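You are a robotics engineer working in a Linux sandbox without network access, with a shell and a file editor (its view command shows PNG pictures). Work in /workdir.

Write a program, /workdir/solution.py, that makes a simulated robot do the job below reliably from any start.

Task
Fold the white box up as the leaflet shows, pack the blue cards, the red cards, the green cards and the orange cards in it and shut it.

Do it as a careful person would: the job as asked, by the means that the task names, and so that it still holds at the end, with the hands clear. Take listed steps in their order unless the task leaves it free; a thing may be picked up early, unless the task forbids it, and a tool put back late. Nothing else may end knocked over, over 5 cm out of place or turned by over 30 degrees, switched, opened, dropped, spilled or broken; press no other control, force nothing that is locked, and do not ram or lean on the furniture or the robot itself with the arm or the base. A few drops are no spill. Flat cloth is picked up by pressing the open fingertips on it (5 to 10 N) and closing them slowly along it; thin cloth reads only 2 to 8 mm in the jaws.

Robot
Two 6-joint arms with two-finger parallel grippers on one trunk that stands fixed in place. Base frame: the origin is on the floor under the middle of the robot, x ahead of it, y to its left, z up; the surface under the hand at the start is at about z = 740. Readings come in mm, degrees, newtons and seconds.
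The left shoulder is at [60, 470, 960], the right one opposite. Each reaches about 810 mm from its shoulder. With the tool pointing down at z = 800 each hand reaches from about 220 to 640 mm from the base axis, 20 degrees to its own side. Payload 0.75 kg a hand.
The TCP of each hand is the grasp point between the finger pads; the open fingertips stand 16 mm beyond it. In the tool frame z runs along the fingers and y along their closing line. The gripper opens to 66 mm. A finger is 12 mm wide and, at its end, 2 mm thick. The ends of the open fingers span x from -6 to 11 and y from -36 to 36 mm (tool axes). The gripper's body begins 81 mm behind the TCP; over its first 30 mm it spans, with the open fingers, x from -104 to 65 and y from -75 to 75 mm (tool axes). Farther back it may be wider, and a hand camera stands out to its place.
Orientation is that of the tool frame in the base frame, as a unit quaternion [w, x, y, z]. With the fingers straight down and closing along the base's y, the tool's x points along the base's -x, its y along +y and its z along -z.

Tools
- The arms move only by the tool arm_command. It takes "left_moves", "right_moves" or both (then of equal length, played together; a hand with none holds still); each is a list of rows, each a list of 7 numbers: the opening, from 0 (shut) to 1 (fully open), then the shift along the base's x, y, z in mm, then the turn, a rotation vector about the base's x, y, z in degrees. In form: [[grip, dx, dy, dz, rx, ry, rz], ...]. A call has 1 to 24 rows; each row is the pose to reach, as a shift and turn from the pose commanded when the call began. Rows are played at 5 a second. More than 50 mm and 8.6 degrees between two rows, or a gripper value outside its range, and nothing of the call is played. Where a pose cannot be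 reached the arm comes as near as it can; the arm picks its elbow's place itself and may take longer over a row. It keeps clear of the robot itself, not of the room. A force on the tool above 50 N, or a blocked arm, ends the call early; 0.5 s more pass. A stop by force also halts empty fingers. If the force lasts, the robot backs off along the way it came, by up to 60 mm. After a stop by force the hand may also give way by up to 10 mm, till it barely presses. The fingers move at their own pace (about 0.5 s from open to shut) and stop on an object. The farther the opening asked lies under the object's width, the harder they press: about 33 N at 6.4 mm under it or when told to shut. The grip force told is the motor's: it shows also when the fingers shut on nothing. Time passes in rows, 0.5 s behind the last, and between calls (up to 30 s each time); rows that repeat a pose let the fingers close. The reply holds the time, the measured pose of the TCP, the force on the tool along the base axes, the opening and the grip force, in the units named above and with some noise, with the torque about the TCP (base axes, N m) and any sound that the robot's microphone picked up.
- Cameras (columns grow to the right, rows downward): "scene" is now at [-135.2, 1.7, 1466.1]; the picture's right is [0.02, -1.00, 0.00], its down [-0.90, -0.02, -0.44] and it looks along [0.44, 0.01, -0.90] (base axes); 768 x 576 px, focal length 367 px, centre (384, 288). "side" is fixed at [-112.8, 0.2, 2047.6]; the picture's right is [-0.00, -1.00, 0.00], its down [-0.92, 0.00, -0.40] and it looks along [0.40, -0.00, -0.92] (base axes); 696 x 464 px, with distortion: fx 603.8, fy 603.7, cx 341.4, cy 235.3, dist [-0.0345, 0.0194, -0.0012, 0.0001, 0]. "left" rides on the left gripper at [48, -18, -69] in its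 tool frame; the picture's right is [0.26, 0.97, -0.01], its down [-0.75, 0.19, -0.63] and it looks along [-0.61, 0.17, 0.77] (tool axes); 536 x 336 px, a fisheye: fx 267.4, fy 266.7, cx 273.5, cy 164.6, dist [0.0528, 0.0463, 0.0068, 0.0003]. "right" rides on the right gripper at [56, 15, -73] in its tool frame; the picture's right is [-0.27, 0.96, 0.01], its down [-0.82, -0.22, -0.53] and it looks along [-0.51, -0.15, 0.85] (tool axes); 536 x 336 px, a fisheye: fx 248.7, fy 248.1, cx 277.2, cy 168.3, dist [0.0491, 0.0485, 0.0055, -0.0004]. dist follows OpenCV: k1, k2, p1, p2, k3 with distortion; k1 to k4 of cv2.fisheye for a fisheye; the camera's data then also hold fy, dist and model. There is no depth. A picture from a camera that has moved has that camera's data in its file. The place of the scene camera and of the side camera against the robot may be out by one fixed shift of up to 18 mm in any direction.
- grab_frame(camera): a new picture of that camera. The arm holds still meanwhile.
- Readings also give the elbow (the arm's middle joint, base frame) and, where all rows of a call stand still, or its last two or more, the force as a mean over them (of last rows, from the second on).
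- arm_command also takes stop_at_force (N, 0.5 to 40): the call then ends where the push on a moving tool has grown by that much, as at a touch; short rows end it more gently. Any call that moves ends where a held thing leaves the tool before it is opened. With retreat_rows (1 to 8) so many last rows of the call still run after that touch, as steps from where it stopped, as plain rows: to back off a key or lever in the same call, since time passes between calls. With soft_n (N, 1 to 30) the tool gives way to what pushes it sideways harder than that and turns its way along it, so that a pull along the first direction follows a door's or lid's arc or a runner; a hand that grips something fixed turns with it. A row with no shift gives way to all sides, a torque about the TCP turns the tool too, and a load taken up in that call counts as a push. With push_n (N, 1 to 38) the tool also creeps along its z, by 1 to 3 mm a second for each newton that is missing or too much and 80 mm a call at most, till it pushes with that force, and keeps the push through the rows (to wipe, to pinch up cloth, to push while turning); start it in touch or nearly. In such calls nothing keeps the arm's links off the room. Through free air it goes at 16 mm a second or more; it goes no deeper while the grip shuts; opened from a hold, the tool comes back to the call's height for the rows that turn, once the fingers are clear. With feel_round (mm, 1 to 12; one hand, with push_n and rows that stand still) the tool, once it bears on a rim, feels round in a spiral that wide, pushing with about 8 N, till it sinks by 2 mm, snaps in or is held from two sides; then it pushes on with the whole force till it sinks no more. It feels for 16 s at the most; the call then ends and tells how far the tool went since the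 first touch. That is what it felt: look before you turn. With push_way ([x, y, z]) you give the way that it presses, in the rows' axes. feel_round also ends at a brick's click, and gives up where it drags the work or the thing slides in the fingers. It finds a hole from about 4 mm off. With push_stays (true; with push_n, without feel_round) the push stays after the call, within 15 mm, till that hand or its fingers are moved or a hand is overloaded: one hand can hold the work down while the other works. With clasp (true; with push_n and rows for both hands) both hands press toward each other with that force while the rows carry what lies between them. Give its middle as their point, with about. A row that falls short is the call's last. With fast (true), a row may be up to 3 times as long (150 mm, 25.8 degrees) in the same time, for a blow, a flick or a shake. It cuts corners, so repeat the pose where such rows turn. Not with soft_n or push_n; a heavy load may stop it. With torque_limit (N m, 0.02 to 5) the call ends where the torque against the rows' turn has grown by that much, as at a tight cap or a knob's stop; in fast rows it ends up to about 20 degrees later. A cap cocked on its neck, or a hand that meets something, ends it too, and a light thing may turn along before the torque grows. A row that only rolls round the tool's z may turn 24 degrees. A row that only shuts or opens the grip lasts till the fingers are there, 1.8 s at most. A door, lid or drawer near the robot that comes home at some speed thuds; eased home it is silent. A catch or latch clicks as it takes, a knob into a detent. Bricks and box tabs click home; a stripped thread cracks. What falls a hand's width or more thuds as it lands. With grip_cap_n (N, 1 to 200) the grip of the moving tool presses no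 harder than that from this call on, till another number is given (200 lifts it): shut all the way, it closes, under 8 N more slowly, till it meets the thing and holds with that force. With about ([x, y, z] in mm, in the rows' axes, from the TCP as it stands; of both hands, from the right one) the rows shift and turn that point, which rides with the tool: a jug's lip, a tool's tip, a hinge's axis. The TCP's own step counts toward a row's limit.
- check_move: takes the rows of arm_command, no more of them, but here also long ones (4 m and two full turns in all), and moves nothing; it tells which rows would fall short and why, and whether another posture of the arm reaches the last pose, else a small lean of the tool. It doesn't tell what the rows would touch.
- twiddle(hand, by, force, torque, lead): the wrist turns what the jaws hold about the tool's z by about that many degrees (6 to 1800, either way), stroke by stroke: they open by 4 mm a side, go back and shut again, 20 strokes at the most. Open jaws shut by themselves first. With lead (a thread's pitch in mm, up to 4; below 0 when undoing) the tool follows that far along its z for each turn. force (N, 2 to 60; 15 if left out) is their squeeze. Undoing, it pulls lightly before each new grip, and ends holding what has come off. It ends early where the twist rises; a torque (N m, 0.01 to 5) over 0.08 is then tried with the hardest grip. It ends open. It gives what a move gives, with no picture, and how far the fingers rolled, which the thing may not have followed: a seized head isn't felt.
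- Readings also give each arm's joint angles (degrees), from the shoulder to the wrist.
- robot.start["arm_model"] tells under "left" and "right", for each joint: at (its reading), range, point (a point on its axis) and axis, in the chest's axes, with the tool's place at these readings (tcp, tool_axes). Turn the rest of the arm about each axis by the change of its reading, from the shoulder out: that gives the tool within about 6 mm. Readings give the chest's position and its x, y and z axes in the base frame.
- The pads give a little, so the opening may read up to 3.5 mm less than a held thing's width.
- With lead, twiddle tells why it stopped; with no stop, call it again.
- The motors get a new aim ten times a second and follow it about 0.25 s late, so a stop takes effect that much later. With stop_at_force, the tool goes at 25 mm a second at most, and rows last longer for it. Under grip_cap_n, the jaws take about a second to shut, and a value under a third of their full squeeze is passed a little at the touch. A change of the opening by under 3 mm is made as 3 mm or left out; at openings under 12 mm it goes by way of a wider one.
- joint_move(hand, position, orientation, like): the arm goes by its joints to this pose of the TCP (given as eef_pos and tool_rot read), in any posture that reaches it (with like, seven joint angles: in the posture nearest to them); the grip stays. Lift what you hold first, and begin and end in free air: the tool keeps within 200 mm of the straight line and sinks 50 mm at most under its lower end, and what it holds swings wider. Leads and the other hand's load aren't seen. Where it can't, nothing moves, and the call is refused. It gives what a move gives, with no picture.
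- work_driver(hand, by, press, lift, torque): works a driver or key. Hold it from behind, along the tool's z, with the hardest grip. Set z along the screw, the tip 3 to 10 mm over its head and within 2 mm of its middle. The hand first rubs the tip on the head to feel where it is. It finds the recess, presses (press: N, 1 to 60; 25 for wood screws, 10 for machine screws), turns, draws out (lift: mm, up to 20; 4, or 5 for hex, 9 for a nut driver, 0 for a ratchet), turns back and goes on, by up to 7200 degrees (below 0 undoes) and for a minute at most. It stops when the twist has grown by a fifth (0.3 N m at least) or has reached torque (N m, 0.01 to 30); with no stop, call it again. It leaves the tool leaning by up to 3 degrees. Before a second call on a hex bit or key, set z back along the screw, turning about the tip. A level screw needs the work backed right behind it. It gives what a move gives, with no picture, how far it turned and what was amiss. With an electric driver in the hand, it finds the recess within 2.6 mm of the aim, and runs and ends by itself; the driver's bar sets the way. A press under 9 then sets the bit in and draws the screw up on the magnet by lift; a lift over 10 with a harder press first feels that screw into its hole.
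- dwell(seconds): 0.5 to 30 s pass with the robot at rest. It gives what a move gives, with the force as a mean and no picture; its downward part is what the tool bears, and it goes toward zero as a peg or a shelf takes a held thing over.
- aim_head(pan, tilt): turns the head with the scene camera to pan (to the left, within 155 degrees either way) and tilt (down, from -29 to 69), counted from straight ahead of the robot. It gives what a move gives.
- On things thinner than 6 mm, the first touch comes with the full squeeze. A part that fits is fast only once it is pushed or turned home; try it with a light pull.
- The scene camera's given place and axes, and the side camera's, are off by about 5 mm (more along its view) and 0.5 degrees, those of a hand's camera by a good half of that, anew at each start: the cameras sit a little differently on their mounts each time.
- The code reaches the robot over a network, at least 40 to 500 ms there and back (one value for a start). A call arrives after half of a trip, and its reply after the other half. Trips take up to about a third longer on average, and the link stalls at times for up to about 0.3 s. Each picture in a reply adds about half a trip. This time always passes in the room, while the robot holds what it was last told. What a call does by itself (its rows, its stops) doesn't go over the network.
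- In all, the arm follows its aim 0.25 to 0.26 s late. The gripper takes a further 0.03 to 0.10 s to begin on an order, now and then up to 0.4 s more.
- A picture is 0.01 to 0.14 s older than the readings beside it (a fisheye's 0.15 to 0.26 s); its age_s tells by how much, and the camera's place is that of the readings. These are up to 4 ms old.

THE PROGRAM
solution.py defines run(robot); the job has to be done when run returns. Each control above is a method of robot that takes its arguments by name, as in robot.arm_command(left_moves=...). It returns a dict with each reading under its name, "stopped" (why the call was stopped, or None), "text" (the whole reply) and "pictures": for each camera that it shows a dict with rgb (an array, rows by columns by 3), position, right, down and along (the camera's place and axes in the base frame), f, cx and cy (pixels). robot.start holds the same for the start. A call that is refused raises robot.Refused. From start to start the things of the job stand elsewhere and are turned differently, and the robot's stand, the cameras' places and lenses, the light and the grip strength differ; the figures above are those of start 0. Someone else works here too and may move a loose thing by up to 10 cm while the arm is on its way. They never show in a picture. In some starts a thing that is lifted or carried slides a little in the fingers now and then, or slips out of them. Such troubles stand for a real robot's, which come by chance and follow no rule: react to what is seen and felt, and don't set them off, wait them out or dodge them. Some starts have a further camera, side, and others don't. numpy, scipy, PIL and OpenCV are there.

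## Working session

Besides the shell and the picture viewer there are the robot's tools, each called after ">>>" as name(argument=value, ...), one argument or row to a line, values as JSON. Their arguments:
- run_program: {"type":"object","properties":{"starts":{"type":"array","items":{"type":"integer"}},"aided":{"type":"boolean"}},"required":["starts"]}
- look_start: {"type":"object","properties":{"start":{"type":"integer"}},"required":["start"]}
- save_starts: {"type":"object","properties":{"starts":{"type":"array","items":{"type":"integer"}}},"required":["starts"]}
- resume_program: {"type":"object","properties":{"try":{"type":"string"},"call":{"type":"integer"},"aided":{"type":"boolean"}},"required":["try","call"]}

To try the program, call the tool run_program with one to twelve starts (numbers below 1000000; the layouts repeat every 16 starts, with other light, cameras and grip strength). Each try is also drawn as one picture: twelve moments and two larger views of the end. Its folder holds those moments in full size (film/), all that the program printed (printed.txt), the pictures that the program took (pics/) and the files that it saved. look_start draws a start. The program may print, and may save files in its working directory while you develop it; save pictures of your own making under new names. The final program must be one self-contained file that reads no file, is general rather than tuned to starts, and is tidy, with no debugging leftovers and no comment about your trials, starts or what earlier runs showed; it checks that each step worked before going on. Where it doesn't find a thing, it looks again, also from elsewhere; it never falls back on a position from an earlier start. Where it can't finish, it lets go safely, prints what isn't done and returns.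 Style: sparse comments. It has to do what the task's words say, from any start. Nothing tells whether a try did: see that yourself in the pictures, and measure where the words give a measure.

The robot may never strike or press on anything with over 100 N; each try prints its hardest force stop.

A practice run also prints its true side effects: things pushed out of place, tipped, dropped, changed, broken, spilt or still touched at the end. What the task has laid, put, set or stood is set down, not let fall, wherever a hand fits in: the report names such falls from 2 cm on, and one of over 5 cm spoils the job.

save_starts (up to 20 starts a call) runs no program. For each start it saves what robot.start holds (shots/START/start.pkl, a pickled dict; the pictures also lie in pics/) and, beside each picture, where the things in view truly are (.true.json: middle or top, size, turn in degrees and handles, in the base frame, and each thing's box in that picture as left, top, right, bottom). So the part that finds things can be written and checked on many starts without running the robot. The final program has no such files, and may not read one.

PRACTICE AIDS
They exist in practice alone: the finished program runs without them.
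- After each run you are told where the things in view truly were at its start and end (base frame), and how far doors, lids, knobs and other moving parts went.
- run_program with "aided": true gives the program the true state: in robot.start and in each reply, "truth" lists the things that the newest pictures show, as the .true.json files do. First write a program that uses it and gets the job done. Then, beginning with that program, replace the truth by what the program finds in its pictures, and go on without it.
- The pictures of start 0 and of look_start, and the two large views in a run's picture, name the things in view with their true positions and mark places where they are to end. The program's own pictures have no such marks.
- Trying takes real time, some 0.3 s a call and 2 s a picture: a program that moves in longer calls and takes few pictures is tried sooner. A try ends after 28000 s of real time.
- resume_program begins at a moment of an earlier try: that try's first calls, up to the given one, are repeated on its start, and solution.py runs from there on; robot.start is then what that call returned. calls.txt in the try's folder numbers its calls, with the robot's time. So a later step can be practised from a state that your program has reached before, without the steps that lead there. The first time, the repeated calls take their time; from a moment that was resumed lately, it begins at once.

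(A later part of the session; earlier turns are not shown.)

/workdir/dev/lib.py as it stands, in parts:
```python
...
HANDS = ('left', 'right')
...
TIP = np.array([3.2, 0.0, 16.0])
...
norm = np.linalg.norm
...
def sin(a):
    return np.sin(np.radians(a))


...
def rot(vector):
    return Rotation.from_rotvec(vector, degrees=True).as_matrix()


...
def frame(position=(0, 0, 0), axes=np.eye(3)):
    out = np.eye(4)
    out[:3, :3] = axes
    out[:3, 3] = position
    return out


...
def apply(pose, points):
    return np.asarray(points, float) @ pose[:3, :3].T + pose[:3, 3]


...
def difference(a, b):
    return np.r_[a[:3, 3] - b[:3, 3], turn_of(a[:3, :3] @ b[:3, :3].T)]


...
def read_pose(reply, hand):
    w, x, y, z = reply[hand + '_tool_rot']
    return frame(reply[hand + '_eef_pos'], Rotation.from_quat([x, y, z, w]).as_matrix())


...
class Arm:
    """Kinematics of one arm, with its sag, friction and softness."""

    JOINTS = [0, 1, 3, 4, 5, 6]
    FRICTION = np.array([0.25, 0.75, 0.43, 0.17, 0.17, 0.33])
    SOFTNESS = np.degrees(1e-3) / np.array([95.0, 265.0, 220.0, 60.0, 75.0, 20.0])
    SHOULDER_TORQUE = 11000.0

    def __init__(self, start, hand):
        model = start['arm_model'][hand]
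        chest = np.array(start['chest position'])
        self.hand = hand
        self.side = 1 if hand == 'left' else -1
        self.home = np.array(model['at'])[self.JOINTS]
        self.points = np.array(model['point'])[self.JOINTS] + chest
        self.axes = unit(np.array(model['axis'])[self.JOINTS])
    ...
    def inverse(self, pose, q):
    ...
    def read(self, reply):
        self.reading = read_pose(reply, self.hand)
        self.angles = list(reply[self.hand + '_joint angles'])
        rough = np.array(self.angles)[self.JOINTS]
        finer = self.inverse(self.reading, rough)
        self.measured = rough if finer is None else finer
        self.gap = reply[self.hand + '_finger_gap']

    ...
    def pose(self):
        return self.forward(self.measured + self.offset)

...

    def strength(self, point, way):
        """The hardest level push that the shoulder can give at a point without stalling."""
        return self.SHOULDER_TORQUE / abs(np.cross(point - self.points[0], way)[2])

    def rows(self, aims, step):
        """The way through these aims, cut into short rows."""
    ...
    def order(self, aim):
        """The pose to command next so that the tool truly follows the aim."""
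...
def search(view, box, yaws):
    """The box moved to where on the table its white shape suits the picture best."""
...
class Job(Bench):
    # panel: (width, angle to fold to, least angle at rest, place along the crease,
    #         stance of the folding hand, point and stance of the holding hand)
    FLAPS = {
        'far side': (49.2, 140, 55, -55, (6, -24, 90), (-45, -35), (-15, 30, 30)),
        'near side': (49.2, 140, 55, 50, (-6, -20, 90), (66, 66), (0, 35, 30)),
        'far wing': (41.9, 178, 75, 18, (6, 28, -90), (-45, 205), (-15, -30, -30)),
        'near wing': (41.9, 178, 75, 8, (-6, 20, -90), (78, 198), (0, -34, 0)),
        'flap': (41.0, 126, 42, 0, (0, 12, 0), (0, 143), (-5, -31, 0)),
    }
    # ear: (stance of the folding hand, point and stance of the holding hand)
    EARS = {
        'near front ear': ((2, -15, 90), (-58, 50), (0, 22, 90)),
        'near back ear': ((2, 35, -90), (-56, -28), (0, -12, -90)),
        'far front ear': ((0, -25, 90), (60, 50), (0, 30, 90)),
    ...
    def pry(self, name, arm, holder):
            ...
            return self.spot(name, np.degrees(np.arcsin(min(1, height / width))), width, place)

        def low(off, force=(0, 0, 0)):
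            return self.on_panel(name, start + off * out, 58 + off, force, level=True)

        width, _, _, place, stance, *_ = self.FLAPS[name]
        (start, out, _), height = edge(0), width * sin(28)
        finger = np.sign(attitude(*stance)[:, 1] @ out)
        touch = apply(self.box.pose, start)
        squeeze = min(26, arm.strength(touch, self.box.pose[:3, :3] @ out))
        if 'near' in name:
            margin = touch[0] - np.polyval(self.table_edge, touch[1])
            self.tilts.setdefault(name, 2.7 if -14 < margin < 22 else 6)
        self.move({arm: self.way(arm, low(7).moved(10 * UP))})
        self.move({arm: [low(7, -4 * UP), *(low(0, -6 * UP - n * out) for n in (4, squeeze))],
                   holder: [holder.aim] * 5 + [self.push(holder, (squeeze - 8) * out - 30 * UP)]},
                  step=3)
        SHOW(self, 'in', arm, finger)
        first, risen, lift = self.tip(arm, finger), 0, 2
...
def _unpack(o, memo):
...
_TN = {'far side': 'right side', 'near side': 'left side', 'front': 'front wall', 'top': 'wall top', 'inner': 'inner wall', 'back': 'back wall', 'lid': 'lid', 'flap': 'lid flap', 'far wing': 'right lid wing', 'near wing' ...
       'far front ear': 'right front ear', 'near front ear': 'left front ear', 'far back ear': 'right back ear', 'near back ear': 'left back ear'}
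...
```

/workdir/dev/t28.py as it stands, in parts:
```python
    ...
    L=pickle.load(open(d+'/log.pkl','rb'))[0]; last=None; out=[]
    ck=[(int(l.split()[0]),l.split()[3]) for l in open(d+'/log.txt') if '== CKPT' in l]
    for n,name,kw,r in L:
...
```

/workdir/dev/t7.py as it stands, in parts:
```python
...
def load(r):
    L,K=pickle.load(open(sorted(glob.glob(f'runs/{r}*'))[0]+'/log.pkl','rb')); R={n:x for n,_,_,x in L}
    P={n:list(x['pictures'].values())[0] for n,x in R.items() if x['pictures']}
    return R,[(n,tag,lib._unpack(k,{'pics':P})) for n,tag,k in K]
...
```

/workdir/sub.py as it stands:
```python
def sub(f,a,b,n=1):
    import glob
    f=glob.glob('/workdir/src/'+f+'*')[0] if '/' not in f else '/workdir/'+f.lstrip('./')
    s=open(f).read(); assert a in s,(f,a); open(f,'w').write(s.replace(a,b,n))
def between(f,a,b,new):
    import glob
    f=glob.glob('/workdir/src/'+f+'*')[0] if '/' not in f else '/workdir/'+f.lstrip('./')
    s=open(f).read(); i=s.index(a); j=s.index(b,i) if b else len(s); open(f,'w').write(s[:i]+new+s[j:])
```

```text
truly, at the end (base frame, mm): white box middle [421.0, -44.0, 747.0], turned -2.0 degrees; blue cards middle [381.0, -35.0, 758.0], turned -92.0 degrees; white box inside top [421.0, -43.0, 748.0], turned -2.0 degrees; red cards middle [461.0, -39.0, 758.0], turned 88.0 degrees; green cards middle [461.0, -38.0, 776.0], turned -93.0 degrees; orange cards middle [378.0, -37.0, 776.0], turned -92.0 degrees; white box left front ear middle [341.0, -120.0, 772.0], turned to 89.6 degrees (shut 90.0, open 0.0); white box wall top middle [419.0, -123.0, 796.0], turned to 89.4 degrees (shut 90.0, open 0.0); white box front wall middle [419.0, -126.0, 772.0], turned to 89.4 degrees (shut 90.0, open 0.0); white box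 inner wall middle [419.0, -119.0, 772.0], turned to 89.8 degrees (shut 90.0, open 0.0); white box lid flap middle [419.0, -115.0, 776.0], turned to 89.1 degrees (shut 90.0, open 0.0); white box left side middle [314.0, -41.0, 772.0], turned to 89.2 degrees (shut 90.0, open 0.0); white box left lid wing middle [320.0, -39.0, 777.0], turned to 91.1 degrees (shut 90.0, open 0.0); white box right front ear middle [497.0, -125.0, 772.0], turned to 89.6 degrees (shut 90.0, open 0.0); white box left back ear middle [344.0, 36.0, 772.0], turned to 91.3 degrees (shut 90.0, open 0.0); white box lid middle [421.0, -39.0, 796.0], turned to 90.8 degrees (shut 90.0, open 0.0)
truly, parts that move: white box left front ear turns from 90 (shut) to 0 (open) degrees: -0 at the start, -3.4 to 172 on the way, 89.6 at the end; white box left back ear turns from 90 (shut) to 0 (open) degrees: 0 at the start, -13.3 to 172 on the way, 91.3 at the end; white box left lid wing turns from 90 (shut) to 0 (open) degrees: 0 at the start, 0 to 172 on the way, 91.1 at the end; white box left side turns from 90 (shut) to 0 (open) degrees: 0 at the start, 0 to 137.1 on the way, 89.2 at the end; white box front wall turns from 90 (shut) to 0 (open) degrees: -0 at the start, -0 to 91.6 on the way, 89.4 at the end; white box wall top turns from 90 (shut) to 0 (open) degrees: -0 at the start, -0 to 158 on the way, 89.4 at the end; white box inner wall turns from 90 (shut) to 0 (open) degrees: -0 at the start, -0 to 110.5 on the way, 89.8 at the end; white box back wall turns from 90 (shut) to 0 (open) degrees: -0 at the start, -1 to 91.5 on the way, 89.2 at the end
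folding the near wing: stopped in row 2 (left hand): the arm was blocked (hand on something outside); the commanded pose is now the measured one
folding the near wing: left hand out of reach, approached as far as the arm can: row 4 (row 4: the arm would meet the robot's body; short by 12.0 mm and 1.0 degrees)
folding the near wing: refused: row 3 steps farther than a row can; nothing moved
folding the near wing: the box was moved
folding the near wing: stopped in row 1 (left hand): the arm was blocked (hand on something outside); the commanded pose is now the measured one
packing the green cards: the green cards slipped out of the fingers
shutting the lid: the flap did not go in
shutting the lid: the flap did not go in
DONE

start 24: the program ran to its end; ended at 1169 s after 576 calls; force stops 0; side effects: none; picture: runs/067_start24/film.png
truly, at the start (base frame, mm): white box middle [478.0, -23.0, 750.0], turned 19.0 degrees; blue cards middle [368.0, 361.0, 758.0], turned -49.0 degrees; white box inside top [477.0, -22.0, 752.0], turned 19.0 degrees; red cards middle [499.0, 390.0, 758.0], turned 26.0 degrees; green cards middle [380.0, -296.0, 758.0], turned 159.0 degrees; orange cards middle [551.0, -263.0, 758.0], turned 110.0 degrees; white box lid flap middle [378.0, 264.0, 750.0], turned to 0.0 degrees (shut 90.0, open 0.0); white box lid middle [410.0, 172.0, 750.0], turned to 0.0 degrees (shut 90.0, open 0.0); white box left lid wing middle [295.0, 136.0, 750.0], turned to 0.0 degrees (shut 90.0, open 0.0); white box right lid wing middle [523.0, 215.0, 750.0], turned to 0.0 degrees (shut 90.0, open 0.0); white box back wall middle [443.0, 77.0, 750.0], turned to -0.0 degrees (shut 90.0, open 0.0); white box left front ear middle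 [389.0, -168.0, 750.0], turned to -0.0 degrees (shut 90.0, open 0.0); white box left back ear middle [319.0, 33.0, 750.0], turned to 0.0 degrees (shut 90.0, open 0.0); white box left side middle [354.0, -67.0, 750.0], turned to 0.0 degrees (shut 90.0, open 0.0); white box right back ear middle [567.0, 120.0, 750.0], turned to 0.0 degrees (shut 90.0, open 0.0); white box front wall middle [513.0, -124.0, 750.0], turned to -0.0 degrees (shut 90.0, open 0.0)
truly, at the end (base frame, mm): white box middle [402.0, -174.0, 750.0], turned 4.0 degrees; blue cards middle [356.0, 358.0, 758.0], turned 0.0 degrees; white box inside top [402.0, -172.0, 752.0], turned 4.0 degrees; red cards middle [499.0, 390.0, 758.0], turned 26.0 degrees; green cards middle [384.0, -371.0, 758.0], turned 179.0 degrees; orange cards middle [544.0, -371.0, 758.0], turned 180.0 degrees; white box wall top middle [407.0, -252.0, 800.0], turned to 87.2 degrees (shut 90.0, open 0.0); white box lid flap middle [382.0, 130.0, 750.0], turned to 0.1 degrees (shut 90.0, open 0.0); white box front wall middle [407.0, -255.0, 775.0], turned to 89.4 degrees (shut 90.0, open 0.0); white box inner wall middle [407.0, -248.0, 776.0], turned to 92.0 degrees (shut 90.0, open 0.0); white box right front ear middle [485.0, -247.0, 775.0], turned to 89.6 degrees (shut 90.0, open 0.0); white box left front ear middle [330.0, -257.0, 775.0], turned to 89.6 degrees (shut 90.0, open 0.0); white box lid middle [389.0, 33.0, 750.0], turned to 0.0 degrees (shut 90.0, open 0.0); white box right lid wing middle [492.0, 43.0, 769.0], turned to 84.3 degrees (shut 90.0, open 0.0); white box left lid wing middle [268.0, 29.0, 751.0], turned to 1.3 degrees (shut 90.0, open 0.0); white box right side middle [509.0, -167.0, 775.0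], turned to 89.0 degrees (shut 90.0, open 0.0)
truly, parts that move: white box lid flap turns from 90 (shut) to 0 (open) degrees: 0 at the start, 0 to 0.1 on the way, 0.1 at the end; white box lid turns from 90 (shut) to 0 (open) degrees: 0 at the start, -0.3 to 1.6 on the way, 0 at the end; white box left lid wing turns from 90 (shut) to 0 (open) degrees: 0 at the start, 0 to 2.7 on the way, 1.3 at the end; white box right lid wing turns from 90 (shut) to 0 (open) degrees: 0 at the start, 0 to 172 on the way, 84.3 at the end; white box back wall turns from 90 (shut) to 0 (open) degrees: -0 at the start, -0.3 to 1.1 on the way, -0 at the end; white box left front ear turns from 90 (shut) to 0 (open) degrees: -0 at the start, -4.2 to 172 on the way, 89.6 at the end; white box left back ear turns from 90 (shut) to 0 (open) degrees: 0 at the start, -9.9 to 172 on the way, 84.7 at the end; white box left side turns from 90 (shut) to 0 (open) degrees: 0 at the start, 0 to 137.2 on the way, 90.1 at the end
folding the near side: stopped in row 2 (right hand): the arm was blocked (hand on something outside); the commanded pose is now the measured one
folding the near side: stopped in row 1 (right hand): the arm was blocked (hand on something outside); the commanded pose is now the measured one
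folding the near side: stopped in row 2 (right hand): the arm was blocked (hand on something outside); the commanded pose is now the measured one
folding the near side: stopped in row 2 (right hand): the arm was blocked (hand on something outside); the commanded pose is now the measured one
folding the near wing: stopped in row 1 (left hand): the arm was blocked (hand on something outside); the commanded pose is now the measured one
folding the near wing: stopped in row 9 (left hand): the arm was blocked (hand on something outside); the commanded pose is now the measured one
folding the near wing: stopped in row 3 (left hand): the arm was blocked (hand on something outside); the commanded pose is now the measured one
folding the near wing: stopped in row 1 (left hand): the arm was blocked (hand on something outside); the commanded pose is now the measured one
folding the near wing: stopped in row 1 (left hand): the arm was blocked (hand on something outside); the commanded pose is now the measured one
EXC

start 25: the program ran to its end; ended at 1290 s after 649 calls; force stops 0; side effects: none; picture: runs/067_start25/film.png
truly, at the start (base frame, mm): white box middle [420.0, -64.0, 745.0], turned -14.0 degrees; blue cards middle [456.0, -349.0, 752.0], turned -167.0 degrees; white box inside top [420.0, -62.0, 746.0], turned -14.0 degrees; red cards middle [527.0, 320.0, 752.0], turned -91.0 degrees; green cards middle [413.0, 316.0, 752.0], turned -129.0 degrees; orange cards middle [293.0, -338.0, 752.0], turned -112.0 degrees; white box wall top middle [387.0, -194.0, 745.0], turned to -0.0 degrees (shut 90.0, open 0.0); white box front wall middle [394.0, -167.0, 745.0], turned to -0.0 degrees (shut 90.0, open 0.0); white box inner wall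 middle [380.0, -220.0, 745.0], turned to -0.0 degrees (shut 90.0, open 0.0); white box left lid wing middle [355.0, 170.0, 745.0], turned to 0.0 degrees (shut 90.0, open 0.0); white box left back ear middle [319.0, 71.0, 745.0], turned to 0.0 degrees (shut 90.0, open 0.0); white box left front ear middle [267.0, -136.0, 745.0], turned to -0.0 degrees (shut 90.0, open 0.0); white box right front ear middle [520.0, -200.0, 745.0], turned to -0.0 degrees (shut 90.0, open 0.0); white box lid middle [471.0, 137.0, 745.0], turned to 0.0 degrees (shut 90.0, open 0.0); white box left side middle [293.0, -31.0, 745.0], turned to 0.0 degrees (shut 90.0, open 0.0); white box back wall middle [446.0, 39.0, 745.0], turned to -0.0 degrees (shut 90.0, open 0.0)
truly, at the end (base frame, mm): white box middle [398.0, -24.0, 745.0], turned 0.0 degrees; blue cards middle [359.0, -18.0, 755.0], turned 90.0 degrees; white box inside top [398.0, -23.0, 746.0], turned 0.0 degrees; red cards middle [435.0, -22.0, 755.0], turned 90.0 degrees; green cards middle [438.0, -20.0, 772.0], turned -91.0 degrees; orange cards middle [357.0, -20.0, 772.0], turned 89.0 degrees; white box left front ear middle [321.0, -103.0, 770.0], turned to 89.6 degrees (shut 90.0, open 0.0); white box wall top middle [398.0, -103.0, 794.0], turned to 89.1 degrees (shut 90.0, open 0.0); white box front wall middle [398.0, -106.0, 770.0], turned to 89.4 degrees (shut 90.0, open 0.0); white box inner wall middle [398.0, -99.0, 770.0], turned to 90.1 degrees (shut 90.0, open 0.0); white box lid flap middle [398.0, -95.0, 772.0], turned to 86.6 degrees (shut 90.0, open 0.0); white box left back ear middle [319.0, 54.0, 770.0], turned to 89.6 degrees (shut 90.0, open 0.0); white box back wall middle [398.0, 58.0, 770.0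], turned to 87.6 degrees (shut 90.0, open 0.0); white box left side middle [291.0, -24.0, 770.0], turned to 89.3 degrees (shut 90.0, open 0.0); white box left lid wing middle [296.0, -20.0, 774.0], turned to 89.6 degrees (shut 90.0, open 0.0)
truly, parts that move: white box wall top turns from 90 (shut) to 0 (open) degrees: -0 at the start, -0.1 to 157.9 on the way, 89.1 at the end; white box front wall turns from 90 (shut) to 0 (open) degrees: -0 at the start, -0 to 91.5 on the way, 89.4 at the end; white box inner wall turns from 90 (shut) to 0 (open) degrees: -0 at the start, -0 to 110.4 on the way, 90.1 at the end; white box left lid wing turns from 90 (shut) to 0 (open) degrees: 0 at the start, 0 to 172 on the way, 89.6 at the end; white box left back ear turns from 90 (shut) to 0 (open) degrees: 0 at the start, -6.9 to 172 on the way, 89.6 at the end; white box left front ear turns from 90 (shut) to 0 (open) degrees: -0 at the start, -3.3 to 172 on the way, 89.6 at the end; white box right front ear turns from 90 (shut) to 0 (open) degrees: -0 at the start, -0.6 to 172 on the way, 89.6 at the end; white box lid turns from 90 (shut) to 0 (open) degrees: 0 at the start, -0.5 to 93 on the way, 93 at the end
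folding the near wing: stopped in row 2 (left hand): the arm was blocked (hand on something outside); the commanded pose is now the measured one
packing the blue cards: the blue cards are not between the fingers
DONE

start 26: the program ran to its end; ended at 1067 s after 511 calls; force stops 0; side effects: none; picture: runs/067_start26/film.png
truly, at the start (base frame, mm): white box middle [457.0, -26.0, 741.0], turned -6.0 degrees; blue cards middle [320.0, 466.0, 747.0], turned 177.0 degrees; white box inside top [457.0, -24.0, 742.0], turned -6.0 degrees; red cards middle [404.0, -343.0, 747.0], turned 112.0 degrees; green cards middle [333.0, 378.0, 747.0], turned -19.0 degrees; orange cards middle [633.0, -312.0, 747.0], turned -35.0 degrees; white box left back ear middle [338.0, 93.0, 741.0], turned to 0.0 degrees (shut 90.0, open 0.0); white box left front ear middle [315.0, -119.0, 741.0], turned to -0.0 degrees (shut 90.0, open 0.0); white box left lid wing middle [360.0, 196.0, 741.0], turned to 0.0 degrees (shut 90.0, open 0.0); white box left side middle [327.0, -12.0, 741.0], turned to 0.0 degrees (shut 90.0, open 0.0); white box front wall middle [446.0, -131.0, 741.0], turned to -0.0 degrees (shut 90.0, open 0.0); white box wall top middle [443.0, -159.0, 741.0], turned to -0.0 degrees (shut 90.0, open 0.0); white box inner wall middle [440.0, -186.0, 741.0], turned to -0.0 degrees (shut 90.0, open 0.0); white box back wall middle [469.0, 80.0, 741.0], turned to -0.0 degrees (shut 90.0, open 0.0); white box lid middle [479.0, 180.0, 741.0], turned to 0.0 degrees (shut 90.0, open 0.0); white box lid flap middle [490.0, 276.0, 741.0], turned to 0.0 degrees (shut 90.0, open 0.0)
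truly, at the end (base frame, mm): white box middle [406.0, -34.0, 741.0], turned -1.0 degrees; blue cards middle [364.0, -21.0, 750.0], turned -92.0 degrees; white box inside top [406.0, -32.0, 742.0], turned -1.0 degrees; red cards middle [444.0, -34.0, 750.0], turned -91.0 degrees; green cards middle [445.0, -23.0, 767.0], turned 89.0 degrees; orange cards middle [368.0, -28.0, 767.0], turned 88.0 degrees; white box left front ear middle [327.0, -111.0, 765.0], turned to 89.6 degrees (shut 90.0, open 0.0); white box wall top middle [404.0, -112.0, 790.0], turned to 86.4 degrees (shut 90.0, open 0.0); white box front wall middle [404.0, -116.0, 765.0], turned to 89.4 degrees (shut 90.0, open 0.0); white box inner wall middle [404.0, -109.0, 766.0], turned to 92.8 degrees (shut 90.0, open 0.0); white box lid flap middle [404.0, -104.0, 766.0], turned to 86.0 degrees (shut 90.0, open 0.0); white box left back ear middle [328.0, 46.0, 765.0], turned to 89.6 degrees (shut 90.0, open 0.0); white box right front ear middle [482.0, -114.0, 765.0], turned to 89.6 degrees (shut 90.0, open 0.0); white box left side middle [299.0, -32.0, 765.0], turned to 89.4 degrees (shut 90.0, open 0.0); white box left lid wing middle [304.0, -28.0, 769.0], turned to 90.8 degrees (shut 90.0, open 0.0); white box back wall middle [407.0, 49.0, 765.0], turned to 87.6 degrees (shut 90.0, open 0.0)
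truly, parts that move: white box left back ear turns from 90 (shut) to 0 (open) degrees: 0 at the start, -7.8 to 172 on the way, 89.6 at the end; white box left front ear turns from 90 (shut) to 0 (open) degrees: -0 at the start, -3.3 to 172 on the way, 89.6 at the end; white box left lid wing turns from 90 (shut) to 0 (open) degrees: 0 at the start, -0.1 to 172 on the way, 90.8 at the end; white box left side turns from 90 (shut) to 0 (open) degrees: 0 at the start, -0.9 to 136.7 on the way, 89.4 at the end; white box front wall turns from 90 (shut) to 0 (open) degrees: -0 at the start, -0 to 91.5 on the way, 89.4 at the end; white box wall top turns from 90 (shut) to 0 (open) degrees: -0 at the start, -0 to 153.8 on the way, 86.4 at the end; white box inner wall turns from 90 (shut) to 0 (open) degrees: -0 at the start, -0 to 108 on the way, 92.8 at the end; white box back wall turns from 90 (shut) to 0 (open) degrees: -0 at the start, -0.3 to 90.6 on the way, 87.6 at the end
DONE

start 27: the program ran to its end; ended at 1175 s after 631 calls; force stops 0; side effects: none; picture: runs/067_start27/film.png
truly, at the start (base frame, mm): white box middle [444.0, -25.0, 751.0], turned -9.0 degrees; blue cards middle [711.0, 285.0, 759.0], turned -15.0 degrees; white box inside top [445.0, -23.0, 753.0], turned -9.0 degrees; red cards middle [461.0, -294.0, 759.0], turned -95.0 degrees; green cards middle [335.0, 339.0, 759.0], turned -119.0 degrees; orange cards middle [622.0, -263.0, 759.0], turned 171.0 degrees; white box inner wall middle [418.0, -184.0, 751.0], turned to -0.0 degrees (shut 90.0, open 0.0); white box wall top middle [422.0, -157.0, 751.0], turned to -0.0 degrees (shut 90.0, open 0.0); white box front wall middle [427.0, -130.0, 751.0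], turned to -0.0 degrees (shut 90.0, open 0.0); white box left front ear middle [298.0, -110.0, 751.0], turned to -0.0 degrees (shut 90.0, open 0.0); white box left back ear middle [332.0, 101.0, 751.0], turned to 0.0 degrees (shut 90.0, open 0.0); white box right front ear middle [556.0, -152.0, 751.0], turned to -0.0 degrees (shut 90.0, open 0.0); white box left lid wing middle [359.0, 202.0, 751.0], turned to 0.0 degrees (shut 90.0, open 0.0); white box left side middle [315.0, -4.0, 751.0], turned to 0.0 degrees (shut 90.0, open 0.0); white box back wall middle [462.0, 80.0, 751.0], turned to -0.0 degrees (shut 90.0, open 0.0); white box lid middle [478.0, 180.0, 751.0], turned to 0.0 degrees (shut 90.0, open 0.0)
truly, at the end (base frame, mm): white box middle [407.0, -26.0, 751.0], turned -1.0 degrees; blue cards middle [367.0, -19.0, 762.0], turned -91.0 degrees; white box inside top [407.0, -24.0, 753.0], turned -1.0 degrees; red cards middle [445.0, -22.0, 762.0], turned 89.0 degrees; green cards middle [447.0, -22.0, 779.0], turned -91.0 degrees; orange cards middle [364.0, -23.0, 779.0], turned -92.0 degrees; white box left front ear middle [329.0, -104.0, 776.0], turned to 89.6 degrees (shut 90.0, open 0.0); white box wall top middle [407.0, -105.0, 800.0], turned to 91.6 degrees (shut 90.0, open 0.0); white box front wall middle [407.0, -108.0, 776.0], turned to 89.4 degrees (shut 90.0, open 0.0); white box inner wall middle [407.0, -101.0, 776.0], turned to 87.6 degrees (shut 90.0, open 0.0); white box lid flap middle [407.0, -96.0, 777.0], turned to 86.0 degrees (shut 90.0, open 0.0); white box left back ear middle [329.0, 53.0, 776.0], turned to 89.4 degrees (shut 90.0, open 0.0); white box right front ear middle [484.0, -105.0, 776.0], turned to 89.6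 degrees (shut 90.0, open 0.0); white box left side middle [301.0, -25.0, 776.0], turned to 90.0 degrees (shut 90.0, open 0.0); white box back wall middle [408.0, 57.0, 776.0], turned to 87.5 degrees (shut 90.0, open 0.0); white box left lid wing middle [306.0, -21.0, 780.0], turned to 90.2 degrees (shut 90.0, open 0.0)
truly, parts that move: white box inner wall turns from 90 (shut) to 0 (open) degrees: -0 at the start, -0 to 108.8 on the way, 87.6 at the end; white box wall top turns from 90 (shut) to 0 (open) degrees: -0 at the start, -0 to 157.9 on the way, 91.6 at the end; white box front wall turns from 90 (shut) to 0 (open) degrees: -0 at the start, -0 to 91.5 on the way, 89.4 at the end; white box left front ear turns from 90 (shut) to 0 (open) degrees: -0 at the start, -4 to 172 on the way, 89.6 at the end; white box left back ear turns from 90 (shut) to 0 (open) degrees: 0 at the start, -8.1 to 172 on the way, 89.4 at the end; white box right front ear turns from 90 (shut) to 0 (open) degrees: -0 at the start, -1.9 to 172 on the way, 89.6 at the end; white box left lid wing turns from 90 (shut) to 0 (open) degrees: 0 at the start, -2 to 172 on the way, 90.2 at the end; white box left side turns from 90 (shut) to 0 (open) degrees: 0 at the start, -1.1 to 136.8 on the way, 90 at the end
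DONE
```

```bash
cd /workdir; rm -rf src_067; cp -r src src_067; W=170 ./lg 'TROUBLE|AGAIN|CKPT (shut)|DONE|Trace'
```

```text
## runs/067_start12 08:36
132 AGAIN folding the near side
396 AGAIN folding the near wing
418 TROUBLE folding the near wing left hand out of reach, approached as far as the arm can: row 3 (row 3: the arm would meet the robot's body; short by 7.0 mm and 1.0 deg
427 AGAIN folding the near wing
619 TROUBLE shutting the lid the box does not look as it should | 
628 AGAIN shutting the lid
645 TROUBLE shutting the lid the box does not look as it should | 
654 AGAIN shutting the lid
671 TROUBLE shutting the lid the box does not look as it should | 
680 AGAIN shutting the lid
697 TROUBLE shutting the lid the box does not look as it should | 
706 AGAIN shutting the lid
723 TROUBLE shutting the lid the box does not look as it should | 
732 AGAIN shutting the lid
732 Traceback (most recent call last):  line 1888, in run main(job, RESUME and RESUME[0])  line 1928, in main job.insist(*s, tries=TRIES)  line 1362, in insist raise Unfi
## runs/067_start18 08:36
217 AGAIN raising the front wall
512 == CKPT shutting t=1039 | 
513 DONE
## runs/067_start19 08:36
38 TROUBLE laying the box ready the orange cards were moved | 
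40 AGAIN laying the box ready
363 TROUBLE folding the near wing stopped in row 1 (left hand): the arm was blocked (hand on something outside); the commanded pose is now the measured one | (401 -178 73
372 AGAIN folding the near wing
384 TROUBLE folding the near wing stopped in row 1 (left hand): the arm was blocked (hand on something outside); the commanded pose is now the measured one | (404 -180 73
393 AGAIN folding the near wing
418 TROUBLE folding the near wing stopped in row 1 (left hand): the arm was blocked (hand on something outside); the commanded pose is now the measured one | (403 -175 73
427 AGAIN folding the near wing
452 TROUBLE folding the near wing stopped in row 1 (left hand): the arm was blocked (hand on something outside); the commanded pose is now the measured one | (401 -175 73
461 AGAIN folding the near wing
665 == CKPT shutting t=1242 | 
666 DONE
## runs/067_start21 08:36
445 TROUBLE packing the blue cards the blue cards slipped out of the fingers | 
449 AGAIN packing the blue cards
474 TROUBLE packing the red cards the red cards were moved | 
478 AGAIN packing the red cards
583 == CKPT shutting t=1102 | 
584 DONE
## runs/067_start23 08:36
372 TROUBLE folding the near wing stopped in row 2 (left hand): the arm was blocked (hand on something outside); the commanded pose is now the measured one | Lwing=3 Rbe=
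381 AGAIN folding the near wing
403 TROUBLE folding the near wing left hand out of reach, approached as far as the arm can: row 4 (row 4: the arm would meet the robot's body; short by 12.0 mm and 1.0 de
407 TROUBLE folding the near wing refused: row 3 steps farther than a row can; nothing moved | 
409 AGAIN folding the near wing
411 TROUBLE folding the near wing the box was moved | 
420 AGAIN folding the near wing
449 TROUBLE folding the near wing stopped in row 1 (left hand): the arm was blocked (hand on something outside); the commanded pose is now the measured one | (411 -171 74
458 AGAIN folding the near wing
570 TROUBLE packing the green cards the green cards slipped out of the fingers | 
574 AGAIN packing the green cards
644 TROUBLE shutting the lid the flap did not go in | 
653 AGAIN shutting the lid
670 TROUBLE shutting the lid the flap did not go in | 
679 AGAIN shutting the lid
693 == CKPT shutting t=1330 | 
694 DONE
## runs/067_start24 08:36
130 TROUBLE folding the near side stopped in row 2 (right hand): the arm was blocked (hand on something outside); the commanded pose is now the measured one | (421 -72 75
139 AGAIN folding the near side
150 TROUBLE folding the near side stopped in row 1 (right hand): the arm was blocked (hand on something outside); the commanded pose is now the measured one | (419 -72 75
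159 AGAIN folding the near side
170 TROUBLE folding the near side stopped in row 2 (right hand): the arm was blocked (hand on something outside); the commanded pose is now the measured one | (417 -71 75
179 AGAIN folding the near side
204 TROUBLE folding the near side stopped in row 2 (right hand): the arm was blocked (hand on something outside); the commanded pose is now the measured one | (425 -72 75
213 AGAIN folding the near side
496 TROUBLE folding the near wing stopped in row 1 (left hand): the arm was blocked (hand on something outside); the commanded pose is now the measured one | (409 -169 75
505 AGAIN folding the near wing
512 TROUBLE folding the near wing stopped in row 9 (left hand): the arm was blocked (hand on something outside); the commanded pose is now the measured one | (406 -168 75
521 AGAIN folding the near wing
529 TROUBLE folding the near wing stopped in row 3 (left hand): the arm was blocked (hand on something outside); the commanded pose is now the measured one | (404 -170 75
538 AGAIN folding the near wing
548 TROUBLE folding the near wing stopped in row 1 (left hand): the arm was blocked (hand on something outside); the commanded pose is now the measured one | (404 -171 75
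557 AGAIN folding the near wing
567 TROUBLE folding the near wing stopped in row 1 (left hand): the arm was blocked (hand on something outside); the commanded pose is now the measured one | (403 -173 75
576 AGAIN folding the near wing
576 Traceback (most recent call last):  line 1888, in run main(job, RESUME and RESUME[0])  line 1928, in main job.insist(*s, tries=TRIES)  line 1362, in insist raise Unfi
## runs/067_start25 08:36
414 TROUBLE folding the near wing stopped in row 2 (left hand): the arm was blocked (hand on something outside); the commanded pose is now the measured one | (403 -168 74
423 AGAIN folding the near wing
521 TROUBLE packing the blue cards the blue cards are not between the fingers | 
525 AGAIN packing the blue cards
648 == CKPT shutting t=1284 | 
649 DONE
## runs/067_start26 08:36
510 == CKPT shutting t=1061 | 
511 DONE
## runs/067_start27 08:36
349 AGAIN locking the inner wall
630 == CKPT shutting t=1169 | 
631 DONE
## runs/067_start32 08:36
48 TROUBLE laying the box ready the blue cards are not between the fingers | 
50 AGAIN laying the box ready
371 AGAIN folding the near wing
394 AGAIN folding the near wing
408 TROUBLE folding the near wing stopped in row 1 (left hand): the arm was blocked (hand on something outside); the commanded pose is now the measured one | (403 -174 74
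417 AGAIN folding the near wing
431 TROUBLE folding the near wing stopped in row 1 (left hand): the arm was blocked (hand on something outside); the commanded pose is now the measured one | (405 -174 74
440 AGAIN folding the near wing
454 TROUBLE folding the near wing stopped in row 1 (left hand): the arm was blocked (hand on something outside); the commanded pose is now the measured one | Lwing=42 Rbe
463 AGAIN folding the near wing
463 Traceback (most recent call last):  line 1888, in run main(job, RESUME and RESUME[0])  line 1928, in main job.insist(*s, tries=TRIES)  line 1362, in insist raise Unfi
```

```bash
cd /workdir; cat > dev/t40.py <<'E'
import pickle,numpy as np,sys,re,glob
G={'__name__':'x'}; exec(open('dev/lib.py').read(),G); globals().update({k:v for k,v in G.items() if k[:2]!='__'})
start=pickle.load(open('shots/16/start.pkl','rb'))
out=[]
for d in sorted(glob.glob('runs/067_*'))+sorted(glob.glob('runs/064_*')):
    log,_=pickle.load(open(d+'/log.pkl','rb'))
    arms={h:Arm(start,h) for h in HANDS}
    ck=_unpack(pickle.load(open(d+'/ck_finding.pkl','rb'))[1],{'spy':None}); n0=pickle.load(open(d+'/ck_finding.pkl','rb'))[0]
    cmd={h:ck.rig.arms[h].command for h in HANDS}; arms=ck.rig.arms
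    for n,name,kw,r in log:
        if n<=n0: continue
        if name=='joint_move':
            w,x,y,z=kw['orientation']; cmd[kw['hand']]=frame(kw['position'],Rotation.from_quat([x,y,z,w]).as_matrix())
        if name!='arm_command': continue
        st=r['stopped'] or ''
        row=int(re.search(r'row (\d+)',st)[1]) if 'row' in st else 0
        for h in HANDS:
            rows=kw.get(h+'_moves')
            if rows:
                x=np.array(rows[row-1]); cmd[h]=frame(cmd[h][:3,3]+x[1:4],rot(x[4:])@cmd[h][:3,:3])
            a=arms[h]; blocked='blocked' in st and h in st
            if not blocked or row>4: a.read(r)
            lead=difference(cmd[h],a.reading)
            if blocked or (norm(lead[:3])>55 and not st):
                q=a.inverse(cmd[h],a.measured)
                if q is not None: out.append((d[5:],n,h,blocked,bool(rows),lead,q-a.measured,np.array(r[h+'_ft_force'])))
            a.read(r)
pickle.dump(out,open('/tmp/lead.pkl','wb'))
for o in out:
    if o[3]: print(o[0],o[1],o[2][0],o[5],'|%.0f %.1f'%(norm(o[5][:3]),norm(o[5][3:])),o[6])
ok=[o for o in out if not o[3]]
for mv in (True,False):
    s=[o for o in ok if o[4]==mv]
    print('ok moving',mv,len(s),np.sort([norm(o[5][:3]) for o in s])[-3:],np.sort([norm(o[5][3:]) for o in s])[-3:]); print(np.sort(np.abs([o[6] for o in s]),0)[[-1,-3,-10,-30]])
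E
python3 dev/t40.py
```

```text
067_start19 361 l [77.1  7.8 44.4 -5.9 -5.7  6.9] |89 10.7 [-7.5 -3.4 -2.4 -1.9 -2.3  0.6]
067_start19 382 l [75.1 10.6 38.8 -5.3 -4.8  6.9] |85 9.9 [-7.6 -2.9 -2.3 -1.  -2.  -0.3]
067_start19 416 l [76.4  7.8 42.5 -5.5 -5.4  6.9] |88 10.4 [-7.4 -3.2 -2.7 -2.3 -1.9  1. ]
067_start19 450 l [76.5 11.6 40.  -5.  -4.9  6.7] |87 9.7 [-7.8 -3.  -2.5 -1.4 -1.4 -0.3]
067_start23 370 l [77.3 12.  44.  -5.7 -5.8  7. ] |90 10.7 [-7.6 -3.2 -2.4 -1.4 -2.5 -0. ]
067_start23 447 l [79.9 12.1 44.7 -5.4 -5.8  7.1] |92 10.6 [-7.8 -2.9 -3.2 -1.9 -1.7  0.3]
067_start24 128 r [ 75.9 -13.5  43.4   4.8  -5.4  -6.3] |88 9.6 [-7.3 -3.1 -2.5 -2.2 -1.5  0.3]
067_start24 148 r [ 76.5 -14.7  40.7   4.7  -5.1  -6.6] |88 9.6 [-7.5 -2.9 -2.3 -2.1 -1.6  0.3]
067_start24 168 r [ 76.2 -15.1  42.6   4.6  -5.1  -6.2] |89 9.3 [-7.5 -3.2 -2.2 -2.1 -1.3 -0.1]
067_start24 202 r [ 76.8 -16.   43.3   4.7  -5.4  -6.4] |90 9.6 [-7.6 -3.2 -2.4 -1.8 -1.3 -0.3]
067_start24 494 l [78.7  7.6 46.8 -6.2 -6.3  6.8] |92 11.2 [-7.4 -3.3 -2.9 -1.5 -2.7 -0.2]
067_start24 510 l [75.1 17.4 13.7 -3.4 -5.   7. ] |78 9.2 [-7.6  0.1 -2.  -2.1 -3.9  0.1]
067_start24 527 l [75.5 10.7 37.5 -4.9 -5.2  6.9] |85 9.9 [-7.5 -2.6 -2.5 -2.3 -2.   0.7]
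067_start24 546 l [75.8  7.7 41.1 -5.6 -5.4  6.6] |87 10.2 [-7.5 -2.9 -2.6 -1.6 -2.2 -0.1]
067_start24 565 l [75.5  8.7 40.5 -5.5 -5.1  6.4] |86 9.9 [-7.6 -2.9 -2.4 -1.1 -2.1 -0.7]
067_start25 412 l [78.8 12.4 41.3 -5.2 -5.6  6.8] |90 10.2 [-7.9 -2.9 -2.9 -1.7 -1.7 -0.2]
067_start32 406 l [78.2  8.1 46.4 -5.9 -6.3  7.3] |91 11.3 [-7.2 -3.3 -2.8 -3.1 -2.6  2.1]
067_start32 429 l [79.8  9.1 48.6 -6.3 -6.1  7.1] |94 11.3 [-7.7 -3.5 -2.8 -1.  -2.4 -0.4]
067_start32 452 l [79.1 10.7 46.3 -5.8 -5.7  7.5] |92 11.1 [-7.6 -3.2 -2.9 -1.8 -2.1  0.9]
ok moving True 955 [103.7 104.2 104.6] [12.6 12.7 12.7]
[[7.8 4.5 8.7 3.  3.8 2.2]
 [7.7 4.3 3.7 2.9 3.6 2. ]
 [7.5 4.2 3.2 2.8 3.5 1.3]
 [7.3 4.  3.  2.6 3.3 1. ]]
ok moving False 846 [105. 105. 105.] [12.8 12.8 12.8]
[[6.5 4.5 3.7 2.2 3.7 1.2]
 [6.4 4.5 3.7 2.2 3.7 1. ]
 [6.2 4.4 3.6 2.1 3.6 0.9]
 [6.1 4.2 3.2 2.  3.5 0.8]]
```

```bash
cd /workdir; cat > dev/t41.py <<'E'
import pickle,numpy as np,sys,re,glob
G={'__name__':'x'}; exec(open('dev/lib.py').read(),G); globals().update({k:v for k,v in G.items() if k[:2]!='__'})
for d in sys.argv[1:]:
    d='runs/'+d; log={l[0]:l for l in pickle.load(open(d+'/log.pkl','rb'))[0]}
    txt=open(d+'/log.txt').read().split('\n'); order=['far side','near side','far wing','near wing','flap']; k=0; print(d)
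    for l in txt:
        w=l.split()
        if len(w)<2: continue
        if w[1]=='==' and k<5 and w[3]==order[k].replace(' ',''): k+=1
        if w[1]=='in': a=int(w[0])
        if w[1]=='pried':
            name=order[k]; h='right' if 'side' in name else 'left'; W=Job.FLAPS[name][0]; s=''
            for n in range(a,int(w[0])+1):
                r=log[n][3]; t={x['name']:x for x in r['truth']}; ang=t.get('white box '+_TN[name],{}).get('now',np.nan)
                P=read_pose(r,h); z=min(apply(P,TIP+[0,f*r[h+'_finger_gap']/2,0])[2] for f in(1,-1))
                if n==a: z0=z
                s+=' %.0f/%.1f/%.0f'%(ang,z-z0-W*sin(ang),-r[h+'_ft_force'][2])
            print('%-9s'%name,s)
E
python3 dev/t41.py 067_start12 067_start32 064_start32 067_start26
```

```text
runs/067_start12
far side   0/0.0/0 4/-0.2/4 7/-0.0/4 13/-0.1/2 18/-0.2/-1 25/-0.3/-3 32/-0.4/-7
near side  0/0.0/-7 4/-0.1/6 8/-0.3/7 12/-0.3/6 0/24.0/4
near side  1/-0.5/-12 3/-0.3/6 7/-0.4/6 10/-0.3/6 14/-0.7/5 19/-0.6/3 30/-2.2/0 91/-21.2/2
far wing   0/-0.1/-5 3/0.2/4 6/-0.1/5 13/-0.0/4 17/0.6/1 21/0.5/-2 28/0.3/-3
near wing  0/-0.1/-14 0/-0.2/9 3/-0.0/6 5/-0.3/6 8/-0.3/7 13/-0.1/6 0/29.8/4
near wing  0/-0.1/-11 0/-0.2/6 1/-0.3/7 4/-0.3/6 5/-0.4/7 8/-0.4/6 12/0.0/6 0/13.5/1 0/11.0/-1 0/7.1/-3 -0/2.8/-4 -0/3.1/-10 -0/2.7/-6 -0/2.7/-8 -0/2.7/-9
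near wing  -0/0.0/-12 3/-0.5/6 4/-0.4/7 8/-0.8/6 13/-0.7/5 16/-0.7/6 16/3.5/5 3/25.5/4
flap       0/0.0/-11 0/0.0/7 1/0.0/6 4/0.1/7 7/0.1/6 10/0.0/5 15/-0.1/4 6/24.4/4
runs/067_start32
far side   0/0.0/-0 8/-0.4/2 17/-0.4/2 29/-0.4/-5
near side  -0/0.0/-8 5/-0.1/6 10/-0.2/6 14/0.2/5 17/0.0/4 24/0.3/0 6/22.7/4
far wing   -0/0.0/-3 1/-0.2/3 1/0.2/3 2/0.1/4 4/0.3/5 8/-0.1/4 12/0.0/3 17/0.6/2 4/2.7/1
near wing  0/-0.1/-12 0/0.1/6 2/-0.3/6 2/0.0/8 4/-0.2/7 6/-0.2/8 0/13.1/6 -0/26.6/3
near wing  0/-0.1/-14 1/0.1/7 1/0.1/7 4/-0.1/7 6/-0.0/8 9/0.3/5 -0/31.7/3
runs/064_start32
far side   0/0.0/2 9/-0.3/3 18/-0.3/2 25/-0.1/-1 33/0.0/-4
near side  -0/0.0/-12 3/-0.2/7 8/-0.1/7 12/0.3/5 0/26.4/3
near side  1/-0.8/-5 6/-0.9/6 12/-1.0/7 17/-1.0/5 22/-0.9/4 27/-1.0/2 35/-1.6/-0
far wing   0/-0.1/-3 6/-0.1/4 9/-0.2/4 13/-0.0/4 17/0.2/3 2/2.0/1
near wing  0/-0.1/-14 1/-0.0/7 4/0.0/7 5/-0.2/7 8/0.0/7 -0/26.5/2
near wing  0/-0.4/-14 1/-0.2/7 1/-0.4/7 2/-0.5/8 5/-0.4/7 10/-0.6/6 13/-0.6/6 20/-0.9/4 116/-4.8/3
flap       -0/0.0/-14 2/0.1/6 3/0.2/6 5/0.2/6 8/0.2/6 11/0.2/5 19/0.2/2 22/0.1/0 30/0.3/-2
runs/067_start26
far side   0/0.0/0 6/-0.0/3 11/0.1/2 16/-0.0/1 21/-0.3/-0 27/-0.2/-4 31/-0.2/-6
near side  -1/0.8/-5 6/0.2/6 11/0.2/6 16/0.2/5 21/0.3/3 26/0.3/2 35/0.2/-2
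far wing   0/-0.1/-2 0/0.1/4 1/0.1/3 5/0.1/3 10/-0.1/3 13/-0.0/3 20/-0.3/1 25/-0.2/-1 36/-0.6/-6
near wing  -0/0.1/-6 4/0.1/8 7/0.1/7 11/-0.0/7 15/-0.1/6 23/-0.2/2 40/-0.4/-5
flap       0/-0.1/-10 0/0.2/5 2/0.2/7 3/0.3/6 4/-0.1/6 9/0.1/6 12/0.0/5 15/0.1/4 25/-0.1/-2 38/16.8/-1
```

```bash
cd /workdir && python3 - <<'E'
from sub import *
sub('e_', """        touch = apply(self.box.pose, start)
        squeeze = min(26, arm.strength(touch, self.box.pose[:3, :3] @ out))
""", """        touch, squeeze = apply(self.box.pose, start), 26 if name == 'flap' else 22
""")
sub('a_', """    def strength(self, point, way):
        \"\"\"The hardest level push that the shoulder can give at a point without stalling.\"\"\"
        return self.SHOULDER_TORQUE / abs(np.cross(point - self.points[0], way)[2])

""", "")
sub('a_', "    SHOULDER_TORQUE = 11000.0\n", "")
E
sed -n '/CKPT orange/,/AGAIN/p' runs/067_start12/log.txt | cut -c1-190; echo; sed -n '/CKPT orange/,$p' runs/067_start23/log.txt | cut -c1-190
```

```text
586 == CKPT orange t=1211 | 
592 raised (-3 173 193) d(-3 -2 -2) F(-7 8 -3) g2.0 | back=47 Lbe=86 lid=17 flap=48
601 look [69, 22, 31] err 0.5 1.2 y-0.1 top-6 inner-35 fw+12 nbe+8| back=15 lid=4 flap=58
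601 == CKPT lifting t=1249 | 
608 ajar (10 39 89) d(10 6 12) F(-11 19 18) g64.3 | (405 -34 742 -1 0) back=91 Lbe=99 lid=41 Rbe=99
612 look [75, -30] err -0.6 1.9 y0.3 top-6 inner-35 fw+14 fbe-19 nbe-16| Lbe=111 Rbe=112
614 tuck (0 -49 134) d(0 3 3) F(-5 -7 2) g59.8 | Lbe=100 flap=104 Rbe=100
615 in (0 -70 58) d(0 4 2) F(0 1 3) g59.9 | (414 -51 742 -1 0) Lbe=112 flap=58 Rbe=112
619 look [-21, -63] err -1.5 18.6 y-0.2 top-6 inner-35 lid+46 flap-15 fw+15 fbe-21 nbe-19| Lbe=114 Rbe=114 Rwing=77
619 TROUBLE shutting the lid the box does not look as it should | 
628 look [58, -25, 34] err -0.8 0.9 y-0.1 top-6 inner-35 back-34 fw+15| back=84 Lbe=92 lid=20 Rbe=92
628 AGAIN shutting the lid

611 == CKPT orange t=1169 | 
617 raised (-2 173 192) d(-2 -2 -3) F(-6 8 -5) g1.9 | back=51 Lbe=86 Lside=89 lid=12 flap=48
626 look [69, 9, 16] err -1.8 -0.7 y-0.1 top-6 inner-34 fw+19 nbe+6| back=16 lid=0 flap=62
626 == CKPT lifting t=1205 | 
633 ajar (10 39 91) d(10 6 14) F(-9 16 18) g64.0 | (415 -33 747 -2 0) back=91 Lbe=102 lid=41 Rbe=102
637 look [81, 44] err -0.8 0.5 y0.1 top-7 inner-34 fw+30 fbe-20 nbe-20| Lbe=113 Rbe=113 Rwing=62
639 tuck (0 -51 131) d(0 2 1) F(-6 -8 0) g60.0 | Lbe=100 flap=103 Rbe=100 Rwing=60
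640 in (-1 -72 55) d(-1 1 -1) F(-2 -4 1) g60.0 | (421 -44 747 -2 0) Lbe=113 lid=49 flap=105 Rbe=115
644 look [45, 17] err -1.9 1.2 y0.6 top-7 inner-34 lid+12 flap-6 fw+31 fbe-8 nbe-8| Lbe=101 lid=66 flap=63 Rbe=101
644 TROUBLE shutting the lid the flap did not go in | 
653 look [58, -46, 26] err -2.0 -0.1 y0.5 top-7 inner-34 back-23 fw+46| back=73 Lbe=92 lid=36 Rbe=92 Rwing=45
653 AGAIN shutting the lid
659 ajar (2 36 82) d(2 2 5) F(-7 10 6) g64.0 | back=87 lid=60
663 look [65, 32] err -0.7 0.3 y0.4 top-7 inner-34 fw+64| lid=62 Rwing=27
665 tuck (1 -65 96) d(1 1 2) F(-4 -7 2) g60.0 | flap=103
666 in (1 -72 54) d(1 -1 -2) F(0 -3 0) g60.0 | back=90 lid=74 flap=107
670 look [58, 12] err -1.7 0.0 y0.3 top-7 inner-34 lid-8 fw+64| lid=77 flap=96
670 TROUBLE shutting the lid the flap did not go in | 
679 look [61, 26, 21] err -1.7 -0.1 y0.2 top-7 inner-34 flap-6 fw+86| Rwing=6
679 AGAIN shutting the lid
685 shut (0 -54 55) d(0 0 0) F(0 -2 9) g60.2 | lid=91 flap=89
693 look [56, 36, 2] err -0.8 -0.6 y0.3 top-7 inner-33 fw+110| inner=90 Rwing=-19
693 == CKPT shutting t=1330 | 
694 DONE
```

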